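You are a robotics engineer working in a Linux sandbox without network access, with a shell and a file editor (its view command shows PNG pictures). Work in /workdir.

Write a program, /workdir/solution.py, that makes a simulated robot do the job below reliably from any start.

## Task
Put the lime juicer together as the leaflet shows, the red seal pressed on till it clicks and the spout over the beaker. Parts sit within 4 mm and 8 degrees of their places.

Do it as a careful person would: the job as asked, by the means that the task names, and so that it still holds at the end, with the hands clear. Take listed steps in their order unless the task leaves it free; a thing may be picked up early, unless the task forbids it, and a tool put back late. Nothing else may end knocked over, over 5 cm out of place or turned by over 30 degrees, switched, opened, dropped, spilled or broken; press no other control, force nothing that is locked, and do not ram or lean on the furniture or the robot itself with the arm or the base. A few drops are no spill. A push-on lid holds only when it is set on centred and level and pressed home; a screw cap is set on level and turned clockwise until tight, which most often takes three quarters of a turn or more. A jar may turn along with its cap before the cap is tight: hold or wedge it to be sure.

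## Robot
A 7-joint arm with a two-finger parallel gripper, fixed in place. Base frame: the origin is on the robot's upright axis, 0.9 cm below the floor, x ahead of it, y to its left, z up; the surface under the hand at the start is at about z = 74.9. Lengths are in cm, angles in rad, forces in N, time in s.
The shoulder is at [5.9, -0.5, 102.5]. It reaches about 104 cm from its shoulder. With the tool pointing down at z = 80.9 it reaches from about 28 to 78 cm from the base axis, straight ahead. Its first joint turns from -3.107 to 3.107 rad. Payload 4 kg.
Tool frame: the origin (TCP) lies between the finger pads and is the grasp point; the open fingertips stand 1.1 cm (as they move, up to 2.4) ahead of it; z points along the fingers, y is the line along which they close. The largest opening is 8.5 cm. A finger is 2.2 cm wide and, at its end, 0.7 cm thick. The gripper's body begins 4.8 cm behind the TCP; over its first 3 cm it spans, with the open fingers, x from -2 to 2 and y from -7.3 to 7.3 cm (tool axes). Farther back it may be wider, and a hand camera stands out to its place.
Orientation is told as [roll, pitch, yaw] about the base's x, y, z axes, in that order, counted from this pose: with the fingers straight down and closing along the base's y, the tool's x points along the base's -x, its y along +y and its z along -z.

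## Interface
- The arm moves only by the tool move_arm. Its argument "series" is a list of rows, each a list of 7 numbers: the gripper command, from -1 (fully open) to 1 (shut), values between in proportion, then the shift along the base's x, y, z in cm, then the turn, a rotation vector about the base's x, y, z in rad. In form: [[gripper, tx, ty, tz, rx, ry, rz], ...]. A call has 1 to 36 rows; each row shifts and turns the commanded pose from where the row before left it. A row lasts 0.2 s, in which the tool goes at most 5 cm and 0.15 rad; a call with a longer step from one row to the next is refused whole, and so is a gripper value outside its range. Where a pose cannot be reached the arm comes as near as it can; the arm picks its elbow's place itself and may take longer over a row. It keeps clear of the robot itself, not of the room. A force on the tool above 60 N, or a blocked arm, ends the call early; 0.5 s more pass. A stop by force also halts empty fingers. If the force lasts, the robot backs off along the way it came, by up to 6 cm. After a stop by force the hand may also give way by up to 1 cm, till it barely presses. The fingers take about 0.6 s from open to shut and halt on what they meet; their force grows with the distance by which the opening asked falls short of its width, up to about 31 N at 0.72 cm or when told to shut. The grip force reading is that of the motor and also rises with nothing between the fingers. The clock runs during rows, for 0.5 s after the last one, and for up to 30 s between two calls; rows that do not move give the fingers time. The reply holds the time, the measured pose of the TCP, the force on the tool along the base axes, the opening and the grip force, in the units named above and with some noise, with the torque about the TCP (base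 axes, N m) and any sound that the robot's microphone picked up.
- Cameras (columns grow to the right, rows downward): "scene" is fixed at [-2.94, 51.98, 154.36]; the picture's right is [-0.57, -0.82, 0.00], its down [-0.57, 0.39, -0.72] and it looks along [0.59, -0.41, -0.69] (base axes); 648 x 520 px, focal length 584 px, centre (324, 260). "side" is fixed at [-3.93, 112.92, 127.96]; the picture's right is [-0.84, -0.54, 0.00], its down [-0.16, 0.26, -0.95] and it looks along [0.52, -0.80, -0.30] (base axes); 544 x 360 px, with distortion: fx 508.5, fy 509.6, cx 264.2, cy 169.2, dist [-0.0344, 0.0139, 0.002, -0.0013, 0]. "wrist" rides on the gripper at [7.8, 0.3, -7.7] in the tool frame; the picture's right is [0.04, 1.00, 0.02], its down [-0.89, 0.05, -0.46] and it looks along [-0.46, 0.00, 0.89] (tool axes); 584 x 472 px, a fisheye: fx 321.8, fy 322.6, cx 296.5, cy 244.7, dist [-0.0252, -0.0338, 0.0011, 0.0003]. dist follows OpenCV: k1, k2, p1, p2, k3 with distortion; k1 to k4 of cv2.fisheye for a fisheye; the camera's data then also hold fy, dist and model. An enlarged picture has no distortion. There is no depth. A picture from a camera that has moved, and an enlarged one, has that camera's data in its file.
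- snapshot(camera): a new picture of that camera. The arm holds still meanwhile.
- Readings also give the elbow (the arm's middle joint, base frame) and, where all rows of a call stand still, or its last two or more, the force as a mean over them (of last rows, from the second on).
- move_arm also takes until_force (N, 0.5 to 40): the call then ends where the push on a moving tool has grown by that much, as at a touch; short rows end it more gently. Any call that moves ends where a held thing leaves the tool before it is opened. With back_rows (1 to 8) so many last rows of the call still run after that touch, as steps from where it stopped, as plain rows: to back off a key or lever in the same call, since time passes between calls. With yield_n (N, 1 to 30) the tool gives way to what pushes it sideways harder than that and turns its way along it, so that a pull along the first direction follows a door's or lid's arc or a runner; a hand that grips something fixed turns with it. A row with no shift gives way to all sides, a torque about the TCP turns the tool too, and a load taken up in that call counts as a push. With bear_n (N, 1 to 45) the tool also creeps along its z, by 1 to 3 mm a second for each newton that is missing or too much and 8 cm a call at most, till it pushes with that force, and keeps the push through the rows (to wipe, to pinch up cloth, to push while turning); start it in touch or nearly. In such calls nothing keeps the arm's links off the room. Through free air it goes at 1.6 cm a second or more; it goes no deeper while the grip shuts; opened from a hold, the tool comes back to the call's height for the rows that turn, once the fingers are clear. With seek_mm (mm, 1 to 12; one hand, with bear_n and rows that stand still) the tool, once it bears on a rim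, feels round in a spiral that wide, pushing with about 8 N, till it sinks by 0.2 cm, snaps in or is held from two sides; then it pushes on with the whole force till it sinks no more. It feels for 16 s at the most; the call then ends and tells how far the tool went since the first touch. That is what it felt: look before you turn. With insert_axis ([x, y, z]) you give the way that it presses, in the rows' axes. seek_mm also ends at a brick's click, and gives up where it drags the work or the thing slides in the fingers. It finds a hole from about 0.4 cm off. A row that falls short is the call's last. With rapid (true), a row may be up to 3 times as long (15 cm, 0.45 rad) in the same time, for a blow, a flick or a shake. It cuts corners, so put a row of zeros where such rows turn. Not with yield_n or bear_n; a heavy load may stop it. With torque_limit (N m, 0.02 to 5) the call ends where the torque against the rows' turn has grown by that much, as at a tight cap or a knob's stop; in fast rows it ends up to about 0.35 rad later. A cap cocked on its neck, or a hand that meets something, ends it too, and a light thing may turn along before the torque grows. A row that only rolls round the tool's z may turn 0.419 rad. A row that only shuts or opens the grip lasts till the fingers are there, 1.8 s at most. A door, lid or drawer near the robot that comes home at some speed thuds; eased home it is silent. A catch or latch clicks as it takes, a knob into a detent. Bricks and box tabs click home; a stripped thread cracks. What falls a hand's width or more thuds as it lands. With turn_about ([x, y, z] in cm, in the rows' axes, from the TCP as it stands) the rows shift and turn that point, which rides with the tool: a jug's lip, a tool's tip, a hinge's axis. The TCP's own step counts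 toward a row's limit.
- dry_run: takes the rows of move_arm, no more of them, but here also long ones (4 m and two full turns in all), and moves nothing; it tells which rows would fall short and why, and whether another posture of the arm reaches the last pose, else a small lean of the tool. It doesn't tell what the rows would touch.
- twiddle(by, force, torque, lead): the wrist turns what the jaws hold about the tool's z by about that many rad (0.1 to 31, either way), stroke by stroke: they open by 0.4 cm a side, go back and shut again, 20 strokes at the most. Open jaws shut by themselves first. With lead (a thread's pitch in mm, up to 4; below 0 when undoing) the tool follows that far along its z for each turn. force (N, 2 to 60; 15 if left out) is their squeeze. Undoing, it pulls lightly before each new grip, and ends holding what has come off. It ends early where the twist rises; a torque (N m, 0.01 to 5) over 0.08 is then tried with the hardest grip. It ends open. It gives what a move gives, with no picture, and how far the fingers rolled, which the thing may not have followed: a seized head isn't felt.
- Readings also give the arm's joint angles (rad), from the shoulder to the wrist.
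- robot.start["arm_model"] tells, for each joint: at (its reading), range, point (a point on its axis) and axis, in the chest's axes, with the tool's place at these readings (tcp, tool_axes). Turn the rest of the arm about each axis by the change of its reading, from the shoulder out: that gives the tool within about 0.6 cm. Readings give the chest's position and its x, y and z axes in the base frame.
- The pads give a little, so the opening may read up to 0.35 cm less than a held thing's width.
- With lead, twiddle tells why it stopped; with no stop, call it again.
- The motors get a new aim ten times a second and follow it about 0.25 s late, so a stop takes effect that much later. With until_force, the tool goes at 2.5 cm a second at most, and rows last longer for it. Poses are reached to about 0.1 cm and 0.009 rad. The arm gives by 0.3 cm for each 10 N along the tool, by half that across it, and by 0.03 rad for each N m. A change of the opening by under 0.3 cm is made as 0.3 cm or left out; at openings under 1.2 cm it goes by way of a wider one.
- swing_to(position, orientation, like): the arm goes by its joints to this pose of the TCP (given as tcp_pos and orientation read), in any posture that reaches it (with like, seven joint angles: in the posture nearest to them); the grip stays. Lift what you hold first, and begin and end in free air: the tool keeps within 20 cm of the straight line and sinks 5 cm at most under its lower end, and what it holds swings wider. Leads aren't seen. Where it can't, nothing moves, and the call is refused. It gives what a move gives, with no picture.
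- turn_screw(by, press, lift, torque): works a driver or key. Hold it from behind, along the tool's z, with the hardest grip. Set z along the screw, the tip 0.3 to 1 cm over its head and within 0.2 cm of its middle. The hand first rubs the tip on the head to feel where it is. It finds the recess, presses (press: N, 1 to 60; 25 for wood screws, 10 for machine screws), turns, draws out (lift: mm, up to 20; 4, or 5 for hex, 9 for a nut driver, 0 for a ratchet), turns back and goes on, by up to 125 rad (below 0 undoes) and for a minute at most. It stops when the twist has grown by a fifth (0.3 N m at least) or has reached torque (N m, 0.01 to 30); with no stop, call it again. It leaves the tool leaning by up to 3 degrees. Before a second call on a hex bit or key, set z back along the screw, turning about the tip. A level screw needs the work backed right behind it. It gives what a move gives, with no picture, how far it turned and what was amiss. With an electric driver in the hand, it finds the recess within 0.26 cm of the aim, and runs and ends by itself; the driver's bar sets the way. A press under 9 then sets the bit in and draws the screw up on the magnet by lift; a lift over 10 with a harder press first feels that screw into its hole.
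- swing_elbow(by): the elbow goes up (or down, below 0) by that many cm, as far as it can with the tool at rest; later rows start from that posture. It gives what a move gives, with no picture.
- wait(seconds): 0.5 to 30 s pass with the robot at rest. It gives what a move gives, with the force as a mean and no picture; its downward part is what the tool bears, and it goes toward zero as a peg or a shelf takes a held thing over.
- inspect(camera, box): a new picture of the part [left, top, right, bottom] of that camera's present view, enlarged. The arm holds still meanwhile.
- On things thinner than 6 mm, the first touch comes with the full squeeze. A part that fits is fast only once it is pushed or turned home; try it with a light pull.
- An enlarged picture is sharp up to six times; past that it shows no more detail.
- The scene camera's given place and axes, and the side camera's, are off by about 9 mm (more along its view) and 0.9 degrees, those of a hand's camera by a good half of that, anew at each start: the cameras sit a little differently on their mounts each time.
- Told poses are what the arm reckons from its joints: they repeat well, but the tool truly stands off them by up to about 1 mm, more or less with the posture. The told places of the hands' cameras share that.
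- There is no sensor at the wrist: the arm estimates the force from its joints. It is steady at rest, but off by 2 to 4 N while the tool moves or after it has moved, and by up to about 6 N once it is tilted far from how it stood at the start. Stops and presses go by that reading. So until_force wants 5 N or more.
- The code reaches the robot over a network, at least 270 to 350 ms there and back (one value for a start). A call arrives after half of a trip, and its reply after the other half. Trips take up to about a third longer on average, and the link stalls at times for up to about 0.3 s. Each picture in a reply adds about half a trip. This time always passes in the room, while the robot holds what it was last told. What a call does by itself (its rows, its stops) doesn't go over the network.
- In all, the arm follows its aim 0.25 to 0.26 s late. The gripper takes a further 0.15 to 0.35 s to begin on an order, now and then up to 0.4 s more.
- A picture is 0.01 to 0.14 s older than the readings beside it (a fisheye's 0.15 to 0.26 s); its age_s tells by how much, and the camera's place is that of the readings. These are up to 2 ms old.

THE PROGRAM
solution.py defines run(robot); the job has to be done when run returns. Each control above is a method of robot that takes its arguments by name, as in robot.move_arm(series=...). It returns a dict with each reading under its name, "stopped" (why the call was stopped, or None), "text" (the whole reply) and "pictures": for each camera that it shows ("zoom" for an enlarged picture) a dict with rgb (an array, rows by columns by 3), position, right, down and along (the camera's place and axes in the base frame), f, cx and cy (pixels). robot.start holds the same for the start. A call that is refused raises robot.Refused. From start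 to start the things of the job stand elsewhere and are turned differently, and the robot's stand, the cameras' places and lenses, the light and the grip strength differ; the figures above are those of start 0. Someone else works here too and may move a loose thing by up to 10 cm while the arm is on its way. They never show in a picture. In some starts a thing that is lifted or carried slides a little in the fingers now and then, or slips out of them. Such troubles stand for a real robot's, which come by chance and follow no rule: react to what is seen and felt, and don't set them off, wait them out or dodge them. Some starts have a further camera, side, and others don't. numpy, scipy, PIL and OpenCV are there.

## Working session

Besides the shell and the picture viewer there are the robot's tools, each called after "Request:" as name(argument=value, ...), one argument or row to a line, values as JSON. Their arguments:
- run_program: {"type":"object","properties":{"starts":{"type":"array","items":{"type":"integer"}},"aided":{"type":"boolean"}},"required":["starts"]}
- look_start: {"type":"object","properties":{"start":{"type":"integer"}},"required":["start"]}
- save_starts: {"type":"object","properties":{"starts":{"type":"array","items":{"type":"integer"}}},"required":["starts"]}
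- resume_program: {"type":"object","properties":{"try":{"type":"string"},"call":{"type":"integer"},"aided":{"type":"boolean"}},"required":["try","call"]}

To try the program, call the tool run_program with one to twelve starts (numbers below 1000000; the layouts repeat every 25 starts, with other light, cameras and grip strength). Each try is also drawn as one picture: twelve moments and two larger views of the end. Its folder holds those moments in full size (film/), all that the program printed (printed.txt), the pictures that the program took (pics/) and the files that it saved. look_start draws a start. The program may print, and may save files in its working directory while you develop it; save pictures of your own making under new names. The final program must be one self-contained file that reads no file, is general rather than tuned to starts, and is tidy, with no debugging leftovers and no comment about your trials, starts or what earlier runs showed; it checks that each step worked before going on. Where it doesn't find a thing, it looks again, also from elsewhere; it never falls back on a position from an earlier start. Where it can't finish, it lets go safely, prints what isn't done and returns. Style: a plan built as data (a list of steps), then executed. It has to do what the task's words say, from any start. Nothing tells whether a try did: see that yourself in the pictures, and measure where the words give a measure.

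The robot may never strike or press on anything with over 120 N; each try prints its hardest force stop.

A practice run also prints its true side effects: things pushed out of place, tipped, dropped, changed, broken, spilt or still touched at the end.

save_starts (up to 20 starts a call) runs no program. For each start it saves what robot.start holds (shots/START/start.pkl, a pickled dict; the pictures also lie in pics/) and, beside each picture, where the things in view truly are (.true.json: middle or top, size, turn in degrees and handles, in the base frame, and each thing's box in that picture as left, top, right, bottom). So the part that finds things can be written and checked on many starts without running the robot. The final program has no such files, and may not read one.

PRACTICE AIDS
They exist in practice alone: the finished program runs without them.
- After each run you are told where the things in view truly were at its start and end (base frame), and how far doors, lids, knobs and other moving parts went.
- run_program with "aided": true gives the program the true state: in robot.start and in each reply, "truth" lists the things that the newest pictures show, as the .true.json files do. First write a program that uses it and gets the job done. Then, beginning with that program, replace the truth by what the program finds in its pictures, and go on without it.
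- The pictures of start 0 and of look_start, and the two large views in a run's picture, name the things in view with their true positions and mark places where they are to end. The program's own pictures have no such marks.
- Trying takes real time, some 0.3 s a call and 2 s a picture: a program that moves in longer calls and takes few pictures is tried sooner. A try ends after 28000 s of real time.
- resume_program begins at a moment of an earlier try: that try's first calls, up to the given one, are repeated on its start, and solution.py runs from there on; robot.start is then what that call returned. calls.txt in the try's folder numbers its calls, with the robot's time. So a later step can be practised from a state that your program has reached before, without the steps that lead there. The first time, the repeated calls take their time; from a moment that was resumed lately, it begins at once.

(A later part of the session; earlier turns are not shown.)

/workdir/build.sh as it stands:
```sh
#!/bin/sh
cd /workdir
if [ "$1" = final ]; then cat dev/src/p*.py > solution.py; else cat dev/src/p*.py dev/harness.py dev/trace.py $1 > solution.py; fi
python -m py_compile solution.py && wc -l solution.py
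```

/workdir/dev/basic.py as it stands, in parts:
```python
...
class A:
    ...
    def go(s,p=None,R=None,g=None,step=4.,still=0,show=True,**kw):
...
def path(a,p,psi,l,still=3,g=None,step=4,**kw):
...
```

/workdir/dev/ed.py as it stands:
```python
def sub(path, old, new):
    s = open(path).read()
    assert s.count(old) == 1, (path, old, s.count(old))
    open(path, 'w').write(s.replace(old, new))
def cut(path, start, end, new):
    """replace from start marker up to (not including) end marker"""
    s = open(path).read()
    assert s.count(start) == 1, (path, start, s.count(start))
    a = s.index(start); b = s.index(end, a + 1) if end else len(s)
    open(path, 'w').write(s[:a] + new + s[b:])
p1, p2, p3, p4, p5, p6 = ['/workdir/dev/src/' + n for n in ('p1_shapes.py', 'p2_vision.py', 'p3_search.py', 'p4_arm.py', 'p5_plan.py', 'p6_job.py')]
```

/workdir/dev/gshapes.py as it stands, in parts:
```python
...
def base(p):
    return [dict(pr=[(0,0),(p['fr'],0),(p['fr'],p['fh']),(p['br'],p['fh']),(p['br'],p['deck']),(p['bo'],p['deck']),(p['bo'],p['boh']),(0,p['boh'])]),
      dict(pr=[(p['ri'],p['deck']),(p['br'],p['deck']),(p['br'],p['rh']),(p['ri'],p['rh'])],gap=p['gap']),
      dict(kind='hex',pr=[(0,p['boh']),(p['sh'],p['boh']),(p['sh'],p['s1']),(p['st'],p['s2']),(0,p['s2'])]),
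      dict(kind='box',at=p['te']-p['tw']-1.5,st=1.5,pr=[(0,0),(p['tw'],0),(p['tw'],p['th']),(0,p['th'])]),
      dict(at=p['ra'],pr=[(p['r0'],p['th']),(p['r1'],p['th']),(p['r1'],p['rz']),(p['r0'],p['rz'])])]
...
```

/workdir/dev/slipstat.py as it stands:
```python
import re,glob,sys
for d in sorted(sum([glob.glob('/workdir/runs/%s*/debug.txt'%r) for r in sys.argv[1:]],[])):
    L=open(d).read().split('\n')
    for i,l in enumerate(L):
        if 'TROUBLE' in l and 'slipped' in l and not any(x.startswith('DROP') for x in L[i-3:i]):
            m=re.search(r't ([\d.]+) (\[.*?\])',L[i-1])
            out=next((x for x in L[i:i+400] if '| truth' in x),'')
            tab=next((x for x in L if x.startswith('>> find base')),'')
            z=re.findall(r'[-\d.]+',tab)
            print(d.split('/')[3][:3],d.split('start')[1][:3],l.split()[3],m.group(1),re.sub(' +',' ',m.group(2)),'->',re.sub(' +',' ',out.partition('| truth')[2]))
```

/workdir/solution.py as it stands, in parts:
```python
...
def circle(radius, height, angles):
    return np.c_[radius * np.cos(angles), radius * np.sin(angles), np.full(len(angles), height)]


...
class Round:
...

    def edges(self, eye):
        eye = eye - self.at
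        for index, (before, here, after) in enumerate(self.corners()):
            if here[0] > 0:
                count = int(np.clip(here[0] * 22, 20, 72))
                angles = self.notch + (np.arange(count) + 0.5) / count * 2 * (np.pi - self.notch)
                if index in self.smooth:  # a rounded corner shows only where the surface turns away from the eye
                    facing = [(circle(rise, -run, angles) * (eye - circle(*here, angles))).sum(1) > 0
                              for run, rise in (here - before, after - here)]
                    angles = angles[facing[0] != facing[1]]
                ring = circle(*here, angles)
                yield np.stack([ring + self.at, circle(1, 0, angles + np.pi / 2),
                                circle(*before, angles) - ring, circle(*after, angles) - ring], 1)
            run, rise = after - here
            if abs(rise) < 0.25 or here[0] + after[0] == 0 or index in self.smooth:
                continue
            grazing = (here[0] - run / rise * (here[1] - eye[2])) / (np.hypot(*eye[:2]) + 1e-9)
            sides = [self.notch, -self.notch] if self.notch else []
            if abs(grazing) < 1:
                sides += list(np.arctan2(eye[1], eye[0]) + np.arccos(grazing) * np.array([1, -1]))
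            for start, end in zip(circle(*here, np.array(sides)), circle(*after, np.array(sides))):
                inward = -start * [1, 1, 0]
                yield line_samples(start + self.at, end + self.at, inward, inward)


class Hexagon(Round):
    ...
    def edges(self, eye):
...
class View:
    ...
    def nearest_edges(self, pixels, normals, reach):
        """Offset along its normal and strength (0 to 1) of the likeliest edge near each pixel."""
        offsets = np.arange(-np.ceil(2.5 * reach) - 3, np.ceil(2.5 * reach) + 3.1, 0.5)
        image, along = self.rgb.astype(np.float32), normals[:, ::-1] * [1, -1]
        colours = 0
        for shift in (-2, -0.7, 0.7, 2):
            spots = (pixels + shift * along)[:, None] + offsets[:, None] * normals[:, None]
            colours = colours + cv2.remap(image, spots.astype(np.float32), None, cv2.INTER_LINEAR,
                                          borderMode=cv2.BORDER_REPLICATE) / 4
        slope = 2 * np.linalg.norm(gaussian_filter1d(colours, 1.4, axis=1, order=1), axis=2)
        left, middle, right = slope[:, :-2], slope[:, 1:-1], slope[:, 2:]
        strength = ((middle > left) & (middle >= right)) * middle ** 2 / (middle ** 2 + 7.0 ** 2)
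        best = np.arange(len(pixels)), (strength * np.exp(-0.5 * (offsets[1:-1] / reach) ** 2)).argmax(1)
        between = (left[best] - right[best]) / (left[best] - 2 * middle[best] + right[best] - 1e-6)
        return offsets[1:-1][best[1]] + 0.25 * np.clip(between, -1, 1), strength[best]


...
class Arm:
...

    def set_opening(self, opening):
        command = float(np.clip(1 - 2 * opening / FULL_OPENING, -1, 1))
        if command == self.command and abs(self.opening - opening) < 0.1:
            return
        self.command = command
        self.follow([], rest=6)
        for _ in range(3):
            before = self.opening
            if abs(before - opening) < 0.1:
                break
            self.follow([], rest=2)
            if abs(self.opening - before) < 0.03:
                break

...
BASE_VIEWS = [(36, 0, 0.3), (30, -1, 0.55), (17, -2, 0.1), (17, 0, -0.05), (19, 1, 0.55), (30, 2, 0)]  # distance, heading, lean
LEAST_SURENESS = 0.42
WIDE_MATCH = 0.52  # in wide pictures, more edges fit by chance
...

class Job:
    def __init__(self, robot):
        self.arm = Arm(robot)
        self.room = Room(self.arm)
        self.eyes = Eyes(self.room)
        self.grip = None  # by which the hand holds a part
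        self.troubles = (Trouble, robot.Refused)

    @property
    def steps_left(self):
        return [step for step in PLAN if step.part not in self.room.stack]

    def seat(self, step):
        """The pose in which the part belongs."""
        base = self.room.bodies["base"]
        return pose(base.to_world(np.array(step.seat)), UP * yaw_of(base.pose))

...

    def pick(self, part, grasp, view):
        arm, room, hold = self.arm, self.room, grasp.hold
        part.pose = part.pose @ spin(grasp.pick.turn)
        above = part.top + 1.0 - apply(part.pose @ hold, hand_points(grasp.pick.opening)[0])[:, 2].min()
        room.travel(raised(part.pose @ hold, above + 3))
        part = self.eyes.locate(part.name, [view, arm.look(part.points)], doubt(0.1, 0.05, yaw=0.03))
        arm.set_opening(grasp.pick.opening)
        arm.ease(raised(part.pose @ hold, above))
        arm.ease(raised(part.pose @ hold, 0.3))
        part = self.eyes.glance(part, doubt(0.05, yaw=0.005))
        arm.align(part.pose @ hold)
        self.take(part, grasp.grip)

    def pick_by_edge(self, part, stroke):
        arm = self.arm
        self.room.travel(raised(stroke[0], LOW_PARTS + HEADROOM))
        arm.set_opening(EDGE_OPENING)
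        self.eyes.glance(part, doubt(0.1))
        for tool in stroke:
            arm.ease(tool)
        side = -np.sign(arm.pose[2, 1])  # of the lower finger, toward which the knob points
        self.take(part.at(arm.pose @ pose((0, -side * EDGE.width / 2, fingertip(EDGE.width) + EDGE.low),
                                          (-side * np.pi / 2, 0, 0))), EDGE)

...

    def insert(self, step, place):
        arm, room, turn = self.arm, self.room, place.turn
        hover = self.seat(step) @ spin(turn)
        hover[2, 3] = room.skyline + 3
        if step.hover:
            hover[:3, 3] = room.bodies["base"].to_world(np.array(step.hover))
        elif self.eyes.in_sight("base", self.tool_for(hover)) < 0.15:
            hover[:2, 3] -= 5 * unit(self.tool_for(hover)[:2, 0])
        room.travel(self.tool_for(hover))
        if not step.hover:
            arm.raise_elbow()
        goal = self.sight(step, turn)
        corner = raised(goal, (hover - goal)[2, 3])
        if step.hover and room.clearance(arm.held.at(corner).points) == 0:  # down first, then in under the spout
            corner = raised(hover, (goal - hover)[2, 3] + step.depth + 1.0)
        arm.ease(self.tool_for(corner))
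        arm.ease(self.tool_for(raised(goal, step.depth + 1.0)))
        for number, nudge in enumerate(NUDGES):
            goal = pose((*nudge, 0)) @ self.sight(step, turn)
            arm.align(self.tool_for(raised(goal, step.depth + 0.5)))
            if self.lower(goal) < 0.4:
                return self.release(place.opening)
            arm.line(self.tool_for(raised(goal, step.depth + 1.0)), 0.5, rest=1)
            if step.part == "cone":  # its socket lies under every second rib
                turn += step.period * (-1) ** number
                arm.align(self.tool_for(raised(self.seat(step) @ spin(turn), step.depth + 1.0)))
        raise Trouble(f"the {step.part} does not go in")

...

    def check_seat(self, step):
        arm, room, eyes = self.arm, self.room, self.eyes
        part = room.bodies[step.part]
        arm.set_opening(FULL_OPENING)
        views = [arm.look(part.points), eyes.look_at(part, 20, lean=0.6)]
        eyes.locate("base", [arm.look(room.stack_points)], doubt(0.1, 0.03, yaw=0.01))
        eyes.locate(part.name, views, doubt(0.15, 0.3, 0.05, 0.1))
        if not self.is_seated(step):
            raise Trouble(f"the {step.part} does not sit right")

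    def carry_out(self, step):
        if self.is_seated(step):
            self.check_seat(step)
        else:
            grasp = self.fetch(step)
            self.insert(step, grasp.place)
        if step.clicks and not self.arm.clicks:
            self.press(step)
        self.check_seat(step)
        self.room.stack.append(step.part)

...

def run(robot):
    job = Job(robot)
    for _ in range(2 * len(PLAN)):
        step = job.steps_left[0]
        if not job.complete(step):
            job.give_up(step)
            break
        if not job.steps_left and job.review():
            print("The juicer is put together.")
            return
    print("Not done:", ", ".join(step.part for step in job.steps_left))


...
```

Request:
run_program(
  starts=[147,148,149,150,151,152,153,154,155,156,157,158],
  aided=true,
)

```text
start 147: the program ran to its end; ended at 555 s after 291 calls; force stops 0; side effects: none; picture: runs/032_start147/film.png
truly, at the start (base frame, cm): juicer base middle [60.5, -14.2, 82.3], turned -99.0 degrees; juice beaker middle [76.6, -3.0, 78.5], turned 11.0 degrees; juice bowl middle [64.0, 12.2, 76.5], turned 89.0 degrees; pulp sieve middle [48.5, 17.9, 76.0], turned -128.0 degrees; drive coupling middle [56.3, -29.1, 76.1], turned -17.0 degrees; reamer cone middle [47.0, -2.4, 76.7], turned -35.0 degrees; splash guard middle [80.5, -28.8, 76.9], turned 128.0 degrees; juicer lid middle [48.3, -39.2, 76.2], turned 90.0 degrees; shaft seal middle [49.9, 4.4, 75.0], turned -124.0 degrees
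truly, at the end (base frame, cm): juicer base middle [60.5, -14.2, 82.3], turned -99.0 degrees; juice beaker middle [59.7, -20.3, 79.5], turned 78.0 degrees; juice bowl middle [60.8, -12.4, 87.7], turned -98.0 degrees; pulp sieve middle [61.0, -10.9, 89.6], turned -166.0 degrees; drive coupling middle [61.0, -10.9, 89.2], turned -38.0 degrees; reamer cone middle [61.1, -10.8, 90.9], turned -38.0 degrees; splash guard middle [61.1, -10.9, 92.3], turned 148.0 degrees; juicer lid middle [61.1, -10.8, 95.6], turned 126.0 degrees; shaft seal middle [61.0, -10.9, 87.3], turned -145.0 degrees
The juicer is put together.

start 148: the program ran to its end; ended at 664 s after 334 calls; force stops 0; side effects: none; picture: runs/032_start148/film.png
truly, at the start (base frame, cm): juicer base middle [52.6, -24.3, 81.1], turned -86.0 degrees; juice beaker middle [37.0, -31.1, 77.3], turned 127.0 degrees; juice bowl middle [37.1, -19.1, 75.3], turned 74.0 degrees; pulp sieve middle [45.6, 7.8, 74.7], turned -108.0 degrees; drive coupling middle [63.8, -4.8, 74.8], turned 104.0 degrees; reamer cone middle [69.0, -23.7, 75.4], turned -129.0 degrees; splash guard middle [59.9, 8.7, 75.6], turned 65.0 degrees; juicer lid middle [36.3, -47.7, 74.9], turned -16.0 degrees; shaft seal middle [38.9, -2.7, 73.7], turned 143.0 degrees
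truly, at the end (base frame, cm): juicer base middle [52.6, -24.3, 81.1], turned -86.0 degrees; juice beaker middle [53.0, -30.4, 78.2], turned 86.0 degrees; juice bowl middle [52.4, -22.5, 86.5], turned -86.0 degrees; pulp sieve middle [52.4, -20.9, 88.4], turned -150.0 degrees; drive coupling middle [52.4, -21.0, 88.0], turned 34.0 degrees; reamer cone middle [52.4, -21.0, 89.7], turned -146.0 degrees; splash guard middle [52.3, -21.0, 91.0], turned 38.0 degrees; juicer lid middle [52.3, -21.0, 94.4], turned 18.0 degrees; shaft seal middle [52.4, -21.0, 86.1], turned 116.0 degrees
sieve: the sieve has slipped out of the fingers
coupling: the coupling is not where it was
The juicer is put together.

start 149: the program ran to its end; ended at 553 s after 286 calls; force stops 0; side effects: none; picture: runs/032_start149/film.png
truly, at the start (base frame, cm): juicer base middle [60.1, -19.0, 81.6], turned 165.0 degrees; juice beaker middle [36.2, -5.9, 77.7], turned 107.0 degrees; juice bowl middle [56.8, 21.3, 75.6], turned 146.0 degrees; pulp sieve middle [36.8, 29.3, 75.0], turned -158.0 degrees; drive coupling middle [52.9, -4.0, 75.1], turned 12.0 degrees; reamer cone middle [37.8, 11.9, 75.7], turned 11.0 degrees; splash guard middle [77.6, -36.9, 76.0], turned -177.0 degrees; juicer lid middle [37.1, -42.1, 75.2], turned 38.0 degrees; shaft seal middle [47.8, 6.0, 74.0], turned 147.0 degrees
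truly, at the end (base frame, cm): juicer base middle [60.1, -19.0, 81.6], turned 165.0 degrees; juice beaker middle [53.9, -17.3, 78.7], turned 151.0 degrees; juice bowl middle [61.9, -19.4, 87.3], turned 165.0 degrees; pulp sieve middle [63.6, -19.9, 89.3], turned 141.0 degrees; drive coupling middle [63.5, -19.8, 88.9], turned -15.0 degrees; reamer cone middle [63.6, -19.8, 90.7], turned -15.0 degrees; splash guard middle [63.6, -19.9, 92.1], turned -164.0 degrees; juicer lid middle [63.6, -19.9, 95.5], turned 83.0 degrees; shaft seal middle [63.5, -19.8, 86.9], turned 119.0 degrees
The juicer is put together.

start 150: the program ran to its end; ended at 546 s after 278 calls; force stops 0; side effects: none; picture: runs/032_start150/film.png
truly, at the start (base frame, cm): juicer base middle [67.7, -1.2, 83.1], turned 114.0 degrees; juice beaker middle [50.4, -0.2, 79.1], turned -177.0 degrees; juice bowl middle [42.5, 28.3, 76.9], turned 133.0 degrees; pulp sieve middle [53.7, -40.4, 76.4], turned -77.0 degrees; drive coupling middle [70.2, -20.6, 76.4], turned 0.0 degrees; reamer cone middle [51.6, -20.5, 77.1], turned 31.0 degrees; splash guard middle [71.1, -34.7, 77.3], turned 117.0 degrees; juicer lid middle [62.8, 29.0, 76.6], turned 179.0 degrees; shaft seal middle [43.1, 13.9, 75.3], turned -72.0 degrees
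truly, at the end (base frame, cm): juicer base middle [67.7, -1.2, 83.1], turned 114.0 degrees; juice beaker middle [65.1, 4.8, 80.0], turned -94.0 degrees; juice bowl middle [68.5, -2.9, 88.8], turned 114.0 degrees; pulp sieve middle [69.1, -4.5, 90.8], turned -54.0 degrees; drive coupling middle [69.1, -4.4, 90.4], turned 54.0 degrees; reamer cone middle [69.2, -4.4, 92.2], turned 54.0 degrees; splash guard middle [69.2, -4.5, 93.6], turned 96.0 degrees; juicer lid middle [69.2, -4.5, 97.1], turned 142.0 degrees; shaft seal middle [69.1, -4.4, 88.4], turned -94.0 degrees
The juicer is put together.

start 151: the program ran to its end; ended at 544 s after 283 calls; force stops 0; side effects: none; picture: runs/032_start151/film.png
truly, at the start (base frame, cm): juicer base middle [59.9, -0.7, 81.8], turned -180.0 degrees; juice beaker middle [40.3, -6.9, 77.9], turned 31.0 degrees; juice bowl middle [40.3, 29.0, 75.8], turned -4.0 degrees; pulp sieve middle [59.6, 22.6, 75.3], turned -158.0 degrees; drive coupling middle [40.7, 9.8, 75.3], turned -177.0 degrees; reamer cone middle [44.9, 5.8, 76.0], turned 132.0 degrees; splash guard middle [46.3, -40.2, 76.2], turned -100.0 degrees; juicer lid middle [52.4, -22.3, 75.5], turned -19.0 degrees; shaft seal middle [35.2, -16.4, 74.2], turned -15.0 degrees
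truly, at the end (base frame, cm): juicer base middle [59.9, -0.7, 81.8], turned -180.0 degrees; juice beaker middle [53.5, -0.7, 78.9], turned 46.0 degrees; juice bowl middle [61.7, -0.7, 87.5], turned -180.0 degrees; pulp sieve middle [63.4, -0.8, 89.5], turned 172.0 degrees; drive coupling middle [63.4, -0.7, 89.0], turned 180.0 degrees; reamer cone middle [63.5, -0.7, 90.8], turned 120.0 degrees; splash guard middle [63.3, -0.8, 92.2], turned -54.0 degrees; juicer lid middle [63.4, -0.8, 95.7], turned 11.0 degrees; shaft seal middle [63.4, -0.7, 87.0], turned 15.0 degrees
The juicer is put together.

start 152: the program ran to its end; ended at 563 s after 289 calls; force stops 0; side effects: none; picture: runs/032_start152/film.png
truly, at the start (base frame, cm): juicer base middle [54.5, -20.4, 81.1], turned 87.0 degrees; juice beaker middle [41.6, -1.0, 77.2], turned -100.0 degrees; juice bowl middle [68.2, -38.9, 75.1], turned 61.0 degrees; pulp sieve middle [43.8, 11.0, 74.6], turned 126.0 degrees; drive coupling middle [52.3, -2.5, 74.6], turned -121.0 degrees; reamer cone middle [45.6, -33.7, 75.2], turned -110.0 degrees; splash guard middle [66.1, 6.3, 75.5], turned -89.0 degrees; juicer lid middle [39.3, -52.1, 74.8], turned 160.0 degrees; shaft seal middle [75.1, -7.8, 73.5], turned -87.0 degrees
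truly, at the end (base frame, cm): juicer base middle [54.5, -20.4, 81.1], turned 87.0 degrees; juice beaker middle [54.8, -14.0, 78.1], turned -13.0 degrees; juice bowl middle [54.4, -22.3, 86.7], turned 87.0 degrees; pulp sieve middle [54.3, -23.9, 88.7], turned 78.0 degrees; drive coupling middle [54.3, -23.9, 88.2], turned -93.0 degrees; reamer cone middle [54.4, -23.9, 90.0], turned -33.0 degrees; splash guard middle [54.3, -23.9, 91.4], turned -122.0 degrees; juicer lid middle [54.3, -23.9, 94.9], turned -172.0 degrees; shaft seal middle [54.3, -23.9, 86.3], turned -127.0 degrees
seal: the seal is not where it was
The juicer is put together.

start 153: the program ran to its end; ended at 753 s after 248 calls; force stops 0; side effects: none; picture: runs/032_start153/film.png
truly, at the start (base frame, cm): juicer base middle [64.9, -7.8, 81.6], turned 65.0 degrees; juice beaker middle [65.0, -29.6, 77.7], turned -55.0 degrees; juice bowl middle [87.9, -27.6, 75.7], turned 162.0 degrees; pulp sieve middle [70.1, 20.8, 75.2], turned -68.0 degrees; drive coupling middle [55.4, -34.2, 75.2], turned -121.0 degrees; reamer cone middle [48.8, -1.3, 75.8], turned -91.0 degrees; splash guard middle [50.4, 15.1, 76.1], turned -7.0 degrees; juicer lid middle [62.9, -48.1, 75.4], turned -136.0 degrees; shaft seal middle [45.6, -10.5, 74.1], turned 172.0 degrees
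truly, at the end (base frame, cm): juicer base middle [64.9, -7.8, 81.6], turned 65.0 degrees; juice beaker middle [20.2, -53.1, 2.4], turned -164.0 degrees; juice bowl middle [87.9, -27.6, 75.7], turned 162.0 degrees; pulp sieve middle [70.1, 20.8, 75.2], turned -68.0 degrees; drive coupling middle [55.4, -34.2, 75.2], turned -121.0 degrees; reamer cone middle [48.8, -1.3, 75.8], turned -91.0 degrees; splash guard middle [50.4, 15.1, 76.1], turned -7.0 degrees; juicer lid middle [62.9, -48.1, 75.4], turned -136.0 degrees; shaft seal middle [45.6, -10.5, 74.1], turned 172.0 degrees; leaflet middle [97.5, 8.7, 86.3], turned -83.0 degrees
beaker: the beaker has slipped out of the fingers
beaker: the beaker is not found
beaker: the beaker is not found
beaker: the hand cannot get at the beaker
beaker: the beaker is not found
beaker: the beaker is not found
beaker: the beaker is not found
beaker: the beaker is not found
Not done: beaker, seal, bowl, sieve, coupling, cone, guard, lid

start 154: the program ran to its end; ended at 732 s after 352 calls; force stops 0; side effects: none; picture: runs/032_start154/film.png
truly, at the start (base frame, cm): juicer base middle [64.9, -19.3, 82.7], turned -90.0 degrees; juice beaker middle [46.3, -19.1, 78.7], turned -113.0 degrees; juice bowl middle [68.6, -47.7, 76.5], turned 65.0 degrees; pulp sieve middle [48.6, -41.0, 76.0], turned 172.0 degrees; drive coupling middle [51.5, -23.8, 76.0], turned -39.0 degrees; reamer cone middle [80.4, -29.7, 76.7], turned 85.0 degrees; splash guard middle [71.6, 3.6, 76.9], turned 7.0 degrees; juicer lid middle [64.2, 26.0, 76.2], turned 115.0 degrees; shaft seal middle [55.5, -0.2, 74.9], turned 85.0 degrees
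truly, at the end (base frame, cm): juicer base middle [64.9, -19.3, 82.7], turned -90.0 degrees; juice beaker middle [65.0, -25.9, 79.7], turned -169.0 degrees; juice bowl middle [64.9, -17.4, 88.5], turned -90.0 degrees; pulp sieve middle [64.9, -15.7, 90.6], turned -172.0 degrees; drive coupling middle [64.9, -15.7, 90.1], turned -30.0 degrees; reamer cone middle [65.0, -15.7, 92.0], turned 91.0 degrees; splash guard middle [65.0, -15.7, 93.4], turned -42.0 degrees; juicer lid middle [65.0, -15.6, 97.0], turned 71.0 degrees; shaft seal middle [64.9, -15.7, 88.1], turned 70.0 degrees
coupling: the coupling is not where it was
guard: the guard has slipped out of the fingers
The juicer is put together.

start 155: the program ran to its end; ended at 550 s after 283 calls; force stops 0; side effects: none; picture: runs/032_start155/film.png
truly, at the start (base frame, cm): juicer base middle [68.1, -17.4, 81.7], turned -58.0 degrees; juice beaker middle [39.6, -25.1, 77.8], turned -95.0 degrees; juice bowl middle [67.1, -39.2, 75.8], turned 47.0 degrees; pulp sieve middle [68.0, 5.6, 75.2], turned -177.0 degrees; drive coupling middle [48.1, -19.1, 75.3], turned -78.0 degrees; reamer cone middle [38.3, -13.7, 75.9], turned 95.0 degrees; splash guard middle [43.1, -35.5, 76.1], turned 66.0 degrees; juicer lid middle [50.6, 12.1, 75.4], turned 169.0 degrees; shaft seal middle [58.3, -0.5, 74.2], turned -44.0 degrees
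truly, at the end (base frame, cm): juicer base middle [68.1, -17.4, 81.7], turned -58.0 degrees; juice beaker middle [71.4, -22.8, 78.8], turned -78.0 degrees; juice bowl middle [67.1, -15.8, 87.2], turned -58.0 degrees; pulp sieve middle [66.3, -14.5, 89.1], turned 169.0 degrees; drive coupling middle [66.4, -14.5, 88.7], turned -58.0 degrees; reamer cone middle [66.4, -14.6, 90.5], turned 62.0 degrees; splash guard middle [66.4, -14.6, 91.8], turned 82.0 degrees; juicer lid middle [66.3, -14.6, 95.2], turned 141.0 degrees; shaft seal middle [66.3, -14.5, 86.8], turned -58.0 degrees
The juicer is put together.

start 156: the program ran to its end; ended at 550 s after 272 calls; force stops 0; side effects: none; picture: runs/032_start156/film.png
truly, at the start (base frame, cm): juicer base middle [64.7, -8.4, 81.1], turned -92.0 degrees; juice beaker middle [45.9, -13.9, 77.2], turned 0.0 degrees; juice bowl middle [61.6, 40.3, 75.1], turned 36.0 degrees; pulp sieve middle [41.5, 31.5, 74.6], turned 148.0 degrees; drive coupling middle [46.2, 7.6, 74.6], turned 70.0 degrees; reamer cone middle [55.4, 10.9, 75.2], turned -113.0 degrees; splash guard middle [82.4, -29.2, 75.5], turned -120.0 degrees; juicer lid middle [52.9, -29.8, 74.8], turned 96.0 degrees; shaft seal middle [48.5, -1.4, 73.5], turned -176.0 degrees
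truly, at the end (base frame, cm): juicer base middle [64.7, -8.4, 81.1], turned -92.0 degrees; juice beaker middle [64.5, -14.8, 78.1], turned -77.0 degrees; juice bowl middle [64.6, -6.6, 86.7], turned -92.0 degrees; pulp sieve middle [64.8, -5.0, 88.7], turned 101.0 degrees; drive coupling middle [64.7, -5.0, 88.3], turned 28.0 degrees; reamer cone middle [64.8, -5.0, 90.0], turned -152.0 degrees; splash guard middle [64.7, -5.0, 91.5], turned -92.0 degrees; juicer lid middle [64.8, -5.0, 94.9], turned 125.0 degrees; shaft seal middle [64.8, -5.0, 86.3], turned 153.0 degrees
The juicer is put together.

start 157: the program ran to its end; ended at 557 s after 268 calls; force stops 0; side effects: none; picture: runs/032_start157/film.png
truly, at the start (base frame, cm): juicer base middle [61.0, -2.8, 83.3], turned -107.0 degrees; juice beaker middle [35.4, 2.7, 79.2], turned -141.0 degrees; juice bowl middle [60.7, 17.4, 77.1], turned -81.0 degrees; pulp sieve middle [62.7, -36.4, 76.5], turned 159.0 degrees; drive coupling middle [33.6, -27.0, 76.6], turned -104.0 degrees; reamer cone middle [35.6, -12.1, 77.2], turned -130.0 degrees; splash guard middle [40.0, 21.9, 77.5], turned -47.0 degrees; juicer lid middle [37.2, -44.0, 76.7], turned -86.0 degrees; shaft seal middle [48.5, -1.0, 75.4], turned 42.0 degrees
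truly, at the end (base frame, cm): juicer base middle [61.0, -2.8, 83.3], turned -107.0 degrees; juice beaker middle [59.2, -9.0, 80.2], turned 117.0 degrees; juice bowl middle [61.6, -0.9, 89.1], turned -107.0 degrees; pulp sieve middle [62.2, 0.7, 91.1], turned -173.0 degrees; drive coupling middle [62.2, 0.6, 90.7], turned -48.0 degrees; reamer cone middle [62.2, 0.6, 92.6], turned -107.0 degrees; splash guard middle [62.1, 0.7, 94.0], turned -81.0 degrees; juicer lid middle [62.1, 0.7, 97.5], turned -29.0 degrees; shaft seal middle [62.1, 0.6, 88.7], turned -19.0 degrees
The juicer is put together.

start 158: the program ran to its end; ended at 588 s after 294 calls; force stops 0; side effects: none; picture: runs/032_start158/film.png
truly, at the start (base frame, cm): juicer base middle [63.3, -10.0, 81.6], turned -110.0 degrees; juice beaker middle [46.6, -14.9, 77.8], turned -35.0 degrees; juice bowl middle [53.1, 16.1, 75.7], turned 144.0 degrees; pulp sieve middle [83.3, -30.9, 75.2], turned -21.0 degrees; drive coupling middle [79.0, -9.5, 75.2], turned 9.0 degrees; reamer cone middle [46.9, -1.3, 75.9], turned 9.0 degrees; splash guard middle [69.2, 21.3, 76.1], turned 121.0 degrees; juicer lid middle [54.6, -31.0, 75.4], turned 77.0 degrees; shaft seal middle [42.9, -10.4, 74.2], turned -160.0 degrees
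truly, at the end (base frame, cm): juicer base middle [63.3, -10.0, 81.6], turned -110.0 degrees; juice beaker middle [61.2, -15.8, 78.7], turned -126.0 degrees; juice bowl middle [64.0, -8.3, 87.1], turned -110.0 degrees; pulp sieve middle [64.5, -6.8, 89.1], turned -16.0 degrees; drive coupling middle [64.5, -6.8, 88.6], turned -50.0 degrees; reamer cone middle [64.5, -6.7, 90.4], turned 10.0 degrees; splash guard middle [64.5, -6.8, 91.8], turned 101.0 degrees; juicer lid middle [64.5, -6.7, 95.1], turned 102.0 degrees; shaft seal middle [64.5, -6.8, 86.7], turned -150.0 degrees
The juicer is put together.
```

```bash
cd /workdir; rm -rf dev/src_v4; cp -r dev/src dev/src_v4; grep -B9 -A9 -m1 'slipped out' runs/032_start153/debug.txt | sed 's/  */ /g' | cut -c1-210; python dev/slipstat.py 016 019 020 027 032 | cut -c1-110; grep -h RESULT runs/032*/debug.txt | sed 's#/[-+][0-9.]*/[0-9]*/[-0-9]*##g'
```

```text
 #32 move_ 3 {'until_force': 9} t 89.0 [ 65.01 -29.5 81.29] F [-1.6 1.7 -0.5] w 7.32 0.2 q3 0.456 ez 122
FIT beaker locate<glance views [13] m 0.65/0.66 n 145 d [-0.02 -0.02 0. ] rot [0. 0. 0.] | vs truth [-0.02 0.05 -0. ]
 #34 move_ 2 t 91.0 [ 64.94 -29.59 80.97] F [ 1.1 1.7 -0.2] w 7.32 0.0 q3 0.456 ez 122
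 #35 move_ 2 t 92.3 [ 64.95 -29.59 80.98] F [ 1.1 1.6 -0.2] w 7.32 0.1 q3 0.456 ez 122
 #36 move_ 6 t 94.8 [ 65. -29.59 81.09] F [-0.1 0.6 -0.3] w 5.28 51.8 q3 0.454 ez 122
 #37 move_ 2 t 96.0 [ 65. -29.59 81.09] F [-0.2 0.4 -0.4] w 5.28 51.4 q3 0.454 ez 122
 #38 move_ 2 {'until_force': 9} t 97.5 [ 64.97 -29.54 82.57] F [-1.2 0.2 -0.7] w 5.28 51.3 q3 0.456 ez 123
>> insert beaker cpu 25
 #39 move_ 36 t 99.8 [ 64.43 -29.25 97.16] F [-0.8 0.7 0.4] w 3.19 2.4 q3 0.457 ez 127 heard: thud stopped in row 7: the held thing left the tool; the commanded pose is now the measured one
!! TROUBLE the beaker has slipped out of the fingers
>> recover beaker cpu 25
 #40 move_ 6 t 102.4 [ 64.42 -29.24 97.15] F [-1.4 0. -0.7] w 4.01 0.2 q3 0.457 ez 127 heard: thud, thud
 #41 move_ 3 t 103.9 [ 64.42 -29.23 99.38] F [-1.3 2. -0.3] w 4.01 0.1 q3 0.454 ez 127
 #42 move_ 6 t 106.6 [ 64.42 -29.25 99.38] F [-1.4 1.9 -0.3] w 8.52 0.1 q3 0.454 ez 127
>> survey cpu 25
 #43 move_ 12 t 109.9 [ 40.83 -35.85 114.02] F [-3. -0.5 -0.1] w 8.52 0.0 q3 0.604 ez 144
 #44 swing 0 t 112.5 [ 40.85 -35.86 114.03] F [-3.1 1. 0.3] w 8.52 0.1 q3 0.023 ez 144
 #46 move_ 8 t 115.5 [ 59.55 -19.5 114. ] F [-1.7 0.1 -0.3] w 8.52 0.0 q3 -0.155 ez 143
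 #48 move_ 8 t 118.6 [ 45.97 0.07 113.97] F [-3.2 -0.1 0.5] w 8.52 0.0 q3 -0.297 ez 145
016 103 bowl 226.6 [ 84.68 -31.18 88.95] -> 
016 103 bowl 288.9 [ 73.13 -31.59 98.09] -> 
019 105 seal 183.9 [58.29 -0.53 94.58] ->  [43.7, -1.0, 75.0] tilt 90
019 111 guard 434.4 [ 31.96 -34.35 88.31] ->  [36.4, -32.0, 76.1] tilt 0
019 111 lid 554.9 [38.03 42.61 79.46] ->  [38.4, 42.4, 75.3] tilt 0
019 114 lid 549.0 [51.55 24.13 81.68] ->  [51.1, 24.3, 76.1] tilt 0
019 114 lid 662.1 [51.6 24.13 80.43] ->  [51.1, 23.8, 76.1] tilt 0
019 114 lid 772.4 [51.55 24.03 89.07] -> 
019 117 bowl 256.0 [62.81 35.35 95.37] ->  [63.1, 37.3, 76.2] tilt 0
019 117 sieve 393.0 [46.84 25.05 80.41] ->  [44.7, 29.7, 75.7] tilt 0
020 113 beaker 90.4 [71.95 -7.41 93.96] ->  [73.5, -17.5, 77.4] tilt 90
020 113 beaker 200.0 [ 73.75 -19.57 85.3 ] ->  [67.6, -26.5, 77.4] tilt 90
020 114 bowl 263.9 [56.29 13.79 83.23] ->  [57.2, 12.9, 76.5] tilt 0
020 114 sieve 415.0 [ 77.91 -31.18 98.06] ->  [69.5, -37.9, 75.9] tilt 0
020 114 guard 655.9 [ 63.71 -20.56 101.72] ->  [72.1, -39.3, 76.8] tilt 180
020 114 lid 776.5 [ 67.33 10.97 102.38] ->  [66.8, 16.8, 76.1] tilt 0
020 114 lid 843.4 [66.26 16.81 99.67] ->  [65.6, 16.3, 76.1] tilt 0
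020 117 bowl 258.2 [62.83 35.36 90.33] ->  [64.3, 36.6, 76.2] tilt 0
020 125 sieve 274.2 [ 49.91 -44.19 89.82] ->  [54.0, -40.7, 76.4] tilt 0
020 125 sieve 348.3 [ 50.17 -44.52 89.65] ->  [53.6, -41.9, 76.4] tilt 0
020 127 seal 153.1 [ 63.44 -18.51 94.63] ->  [72.3, -26.2, 73.5] tilt 180
020 128 sieve 351.6 [67.56 5.93 96.94] ->  [75.5, 2.7, 75.7] tilt 6
027 135 lid 502.3 [ 78.18 -39.8 101.97] ->  [80.5, -44.1, 75.8] tilt 0
027 139 coupling 388.7 [ 55.91 -19.07 98.48] ->  [42.2, -21.3, 76.0] tilt 180
027 143 guard 499.8 [ 55.63 21.96 101.79] ->  [51.5, 28.2, 75.9] tilt 0
027 143 guard 571.0 [ 62.79 7.82 101.76] ->  [58.3, 13.2, 75.9] tilt 0
027 145 beaker 179.8 [ 53.29 -11.65 89.74] ->  [53.5, -11.7, 79.7] tilt 15
027 145 beaker 256.9 [ 54.44 -11.52 96.72] ->  [56.8, -16.9, 77.8] tilt 104
027 145 beaker 391.3 [54.07 2.16 85.17] ->  [53.6, 8.5, 77.0] tilt 90
027 145 sieve 735.6 [48.38 14.74 97.1 ] ->  [47.6, 8.3, 75.8] tilt 0
032 148 sieve 285.1 [44.32 12.73 88.6 ] ->  [45.2, 8.9, 74.7] tilt 0
032 153 beaker 99.8 [ 64.43 -29.25 97.16] ->  [20.2, -53.1, 2.4] tilt 90
032 154 guard 559.1 [ 67.56 -11.88 102.34] ->  [75.4, -8.5, 76.9] tilt 0
RESULT beak 0.16 seal 0.03 bowl 0.03 siev 0.03 coup 0.03 cone 0.12 guar 0.08 lid 0.12
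RESULT beak 0.06 seal 0.05 bowl 0.09 siev 0.07 coup 0.05 cone 0.05 guar 0.08 lid 0.08
RESULT beak 0.05 seal 0.11 bowl 0.09 siev 0.12 coup 0.11 cone 0.16 guar 0.12 lid 0.12
RESULT beak 0.07 seal 0.11 bowl 0.08 siev 0.07 coup 0.11 cone 0.10 guar 0.04 lid 0.04
RESULT beak 0.01 seal 0.00 bowl 0.05 siev 0.10 coup 0.00 cone 0.10 guar 0.14 lid 0.10
RESULT beak 0.06 seal 0.02 bowl 0.05 siev 0.02 coup 0.02 cone 0.08 guar 0.02 lid 0.02
RESULT beak 69.52 seal 17.87 bowl 31.15 siev 32.37 coup 24.67 cone 17.52 guar 29.08 lid 37.22
RESULT beak 0.10 seal 0.00 bowl 0.00 siev 0.00 coup 0.00 cone 0.10 guar 0.10 lid 0.14
RESULT beak 0.09 seal 0.04 bowl 0.04 siev 0.04 coup 0.13 cone 0.18 guar 0.18 lid 0.13
RESULT beak 0.02 seal 0.05 bowl 0.16 siev 0.05 coup 0.13 cone 0.05 guar 0.13 lid 0.05
RESULT beak 0.17 seal 0.10 bowl 0.05 siev 0.13 coup 0.16 cone 0.16 guar 0.03 lid 0.03
RESULT beak 0.09 seal 0.05 bowl 0.08 siev 0.05 coup 0.05 cone 0.06 guar 0.05 lid 0.06
```

```bash
cd /workdir && ./build.sh final && awk 'length>120{print FILENAME":"FNR": "length": "$0}' dev/src/p*.py; python - <<'E'
import ast,re,collections
s=open('/workdir/solution.py').read(); t=ast.parse(s)
names=collections.Counter(re.findall(r'[A-Za-z_]\w*',s))
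defs=set()
for n in ast.walk(t):
    if isinstance(n,(ast.FunctionDef,ast.ClassDef)): defs.add(n.name)
    if isinstance(n,ast.Name) and isinstance(n.ctx,ast.Store): defs.add(n.id)
    if isinstance(n,ast.Attribute) and isinstance(n.ctx,ast.Store): defs.add(n.attr)
    if isinstance(n,ast.alias): defs.add(n.asname or n.name)
print('once:',[d for d in defs if names[d]==1])
top={n.name for n in t.body if isinstance(n,(ast.FunctionDef,ast.ClassDef))}
for f in ast.walk(t):
    if isinstance(f,ast.FunctionDef):
        st={n.id for n in ast.walk(f) if isinstance(n,ast.Name) and isinstance(n.ctx,ast.Store)}|{a.arg for a in f.args.args}
        ld={n.id for n in ast.walk(f) if isinstance(n,ast.Name) and isinstance(n.ctx,ast.Load)}
        if st-ld-{'_','self'}: print('unused',f.name,st-ld-{'_','self'})
        if st&top: print('shadows',f.name,st&top)
print('no doc:',[f.name for f in ast.walk(t) if isinstance(f,(ast.FunctionDef,ast.ClassDef)) and not ast.get_docstring(f) and f.end_lineno-f.lineno>8])
E
```

```text
1995 solution.py
dev/src/p1_shapes.py:122: 121:         self.gaps = [cv2.distanceTransform(1 - cells, cv2.DIST_L2, 5) * self.CELL for cells in (section, with_underside)]
dev/src/p4_arm.py:59: 121:         bend = np.arccos(np.clip((span ** 2 - self.upper ** 2 - self.lower ** 2) / (2 * self.upper * self.lower), -1, 1))
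dev/src/p6_job.py:5: 125: OVERVIEWS = [(0.75, 44, 0.4), (0.35, 57, 0.55), (0, 40, 0.3), (-0.35, 57, 0.55), (-0.8, 50, 0.45)]  # bearing, distance, lean
dev/src/p6_job.py:6: 128: BASE_VIEWS = [(36, 0, 0.3), (30, -1, 0.55), (17, -2, 0.1), (17, 0, -0.05), (19, 1, 0.55), (30, 2, 0)]  # distance, heading, lean
once: []
shadows edges {'run'}
unused edges {'eye'}
unused edges {'eye'}
unused gap {'upright'}
unused edges {'eye'}
shadows nearest_edges {'between'}
no doc: ['Job', 'run', '__init__', 'edges', 'edges', '__init__', '__init__', '__init__', '__init__', 'set_opening', 'pick', 'pick_by_edge', 'insert', 'carry_out']
```

```bash
cd /workdir && python - <<'E'
import sys; sys.path.insert(0,'dev')
from ed import *
sub(p1,'''        self.gaps = [cv2.distanceTransform(1 - cells, cv2.DIST_L2, 5) * self.CELL for cells in (section, with_underside)]
''','''        self.gaps = [cv2.distanceTransform(1 - cells, cv2.DIST_L2, 5) * self.CELL
                     for cells in (section, with_underside)]
''')
sub(p1,'''                    facing = [(circle(rise, -run, angles) * (eye - circle(*here, angles))).sum(1) > 0
                              for run, rise in (here - before, after - here)]''','''                    facing = [(circle(rise, -flare, angles) * (eye - circle(*here, angles))).sum(1) > 0
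                              for flare, rise in (here - before, after - here)]''')
sub(p1,'            run, rise = after - here','            flare, rise = after - here')
sub(p1,'here[0] - run / rise','here[0] - flare / rise')
sub(p1,'''    def edges(self, eye):
        eye = eye - self.at
''','''    def edges(self, eye):
        """Samples of its rings and of its outline as seen from the eye."""
        eye = eye - self.at
''')
sub(p2,'        between = (left[best]','        fraction = (left[best]')
sub(p2,'np.clip(between, -1, 1)','np.clip(fraction, -1, 1)')
sub(p4,'''        bend = np.arccos(np.clip((span ** 2 - self.upper ** 2 - self.lower ** 2) / (2 * self.upper * self.lower), -1, 1))
''','''        cosine = (span ** 2 - self.upper ** 2 - self.lower ** 2) / (2 * self.upper * self.lower)
        bend = np.arccos(np.clip(cosine, -1, 1))
''')
sub(p4,'''    def set_opening(self, opening):
''','''    def set_opening(self, opening):
        """Moves the fingers and waits until they are there or have halted."""
''')
cut(p6,'OVERVIEWS = ','LEAST_SURENESS = ','''# The hand's bearing, distance and lean for the pictures of the whole table.
OVERVIEWS = [(0.75, 44, 0.4), (0.35, 57, 0.55), (0, 40, 0.3), (-0.35, 57, 0.55), (-0.8, 50, 0.45)]
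# The camera's distance and the hand's heading and lean for measuring the base.
BASE_VIEWS = [(36, 0, 0.3), (30, -1, 0.55), (17, -2, 0.1), (17, 0, -0.05), (19, 1, 0.55), (30, 2, 0)]
''')
sub(p6,'''class Job:
''','''class Job:
    """Carries out the steps of the plan."""

''')
sub(p6,'''    def pick(self, part, grasp, view):
''','''    def pick(self, part, grasp, view):
        """Comes down on the part, measuring it again on the way, and takes it."""
''')
sub(p6,'''    def pick_by_edge(self, part, stroke):
''','''    def pick_by_edge(self, part, stroke):
        """Takes a lid that rests on its knob."""
''')
sub(p6,'''    def insert(self, step, place):
''','''    def insert(self, step, place):
        """Carries the held part to the juicer, lowers it onto its seat and lets go."""
''')
sub(p6,'''    def check_seat(self, step):
''','''    def check_seat(self, step):
        """Looks from two sides whether the part sits where it belongs."""
''')
sub(p6,'''    def carry_out(self, step):
''','''    def carry_out(self, step):
        """One try at a step; the part counts as fitted only once it has been seen on its seat."""
''')
sub(p6,'''def run(robot):
''','''def run(robot):
    """Goes through the plan in its order; a step that has come undone is done again."""
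''')
E
./build.sh final && awk 'length>120{print FNR": "length}' solution.py; grep -n -i 'start \|trial\|debug\|run [0-9]\|open(\|pickle\|truth' solution.py | head -20; cp solution.py dev/final_v1.py
```

```text
2009 solution.py
71:    matrix[:3, 3] = (start + share * (end - start))[:3, 3]
103:    return np.stack(np.broadcast_arrays(start + share * (end - start), unit(end - start), face_a, face_b), 1)
167:                inward = -start * [1, 1, 0]
168:                yield line_samples(start + self.at, end + self.at, inward, inward)
573:        state = max((self._settle(start, (3, 2, 1.4, 1)) for start in starts), key=self._merit)
```

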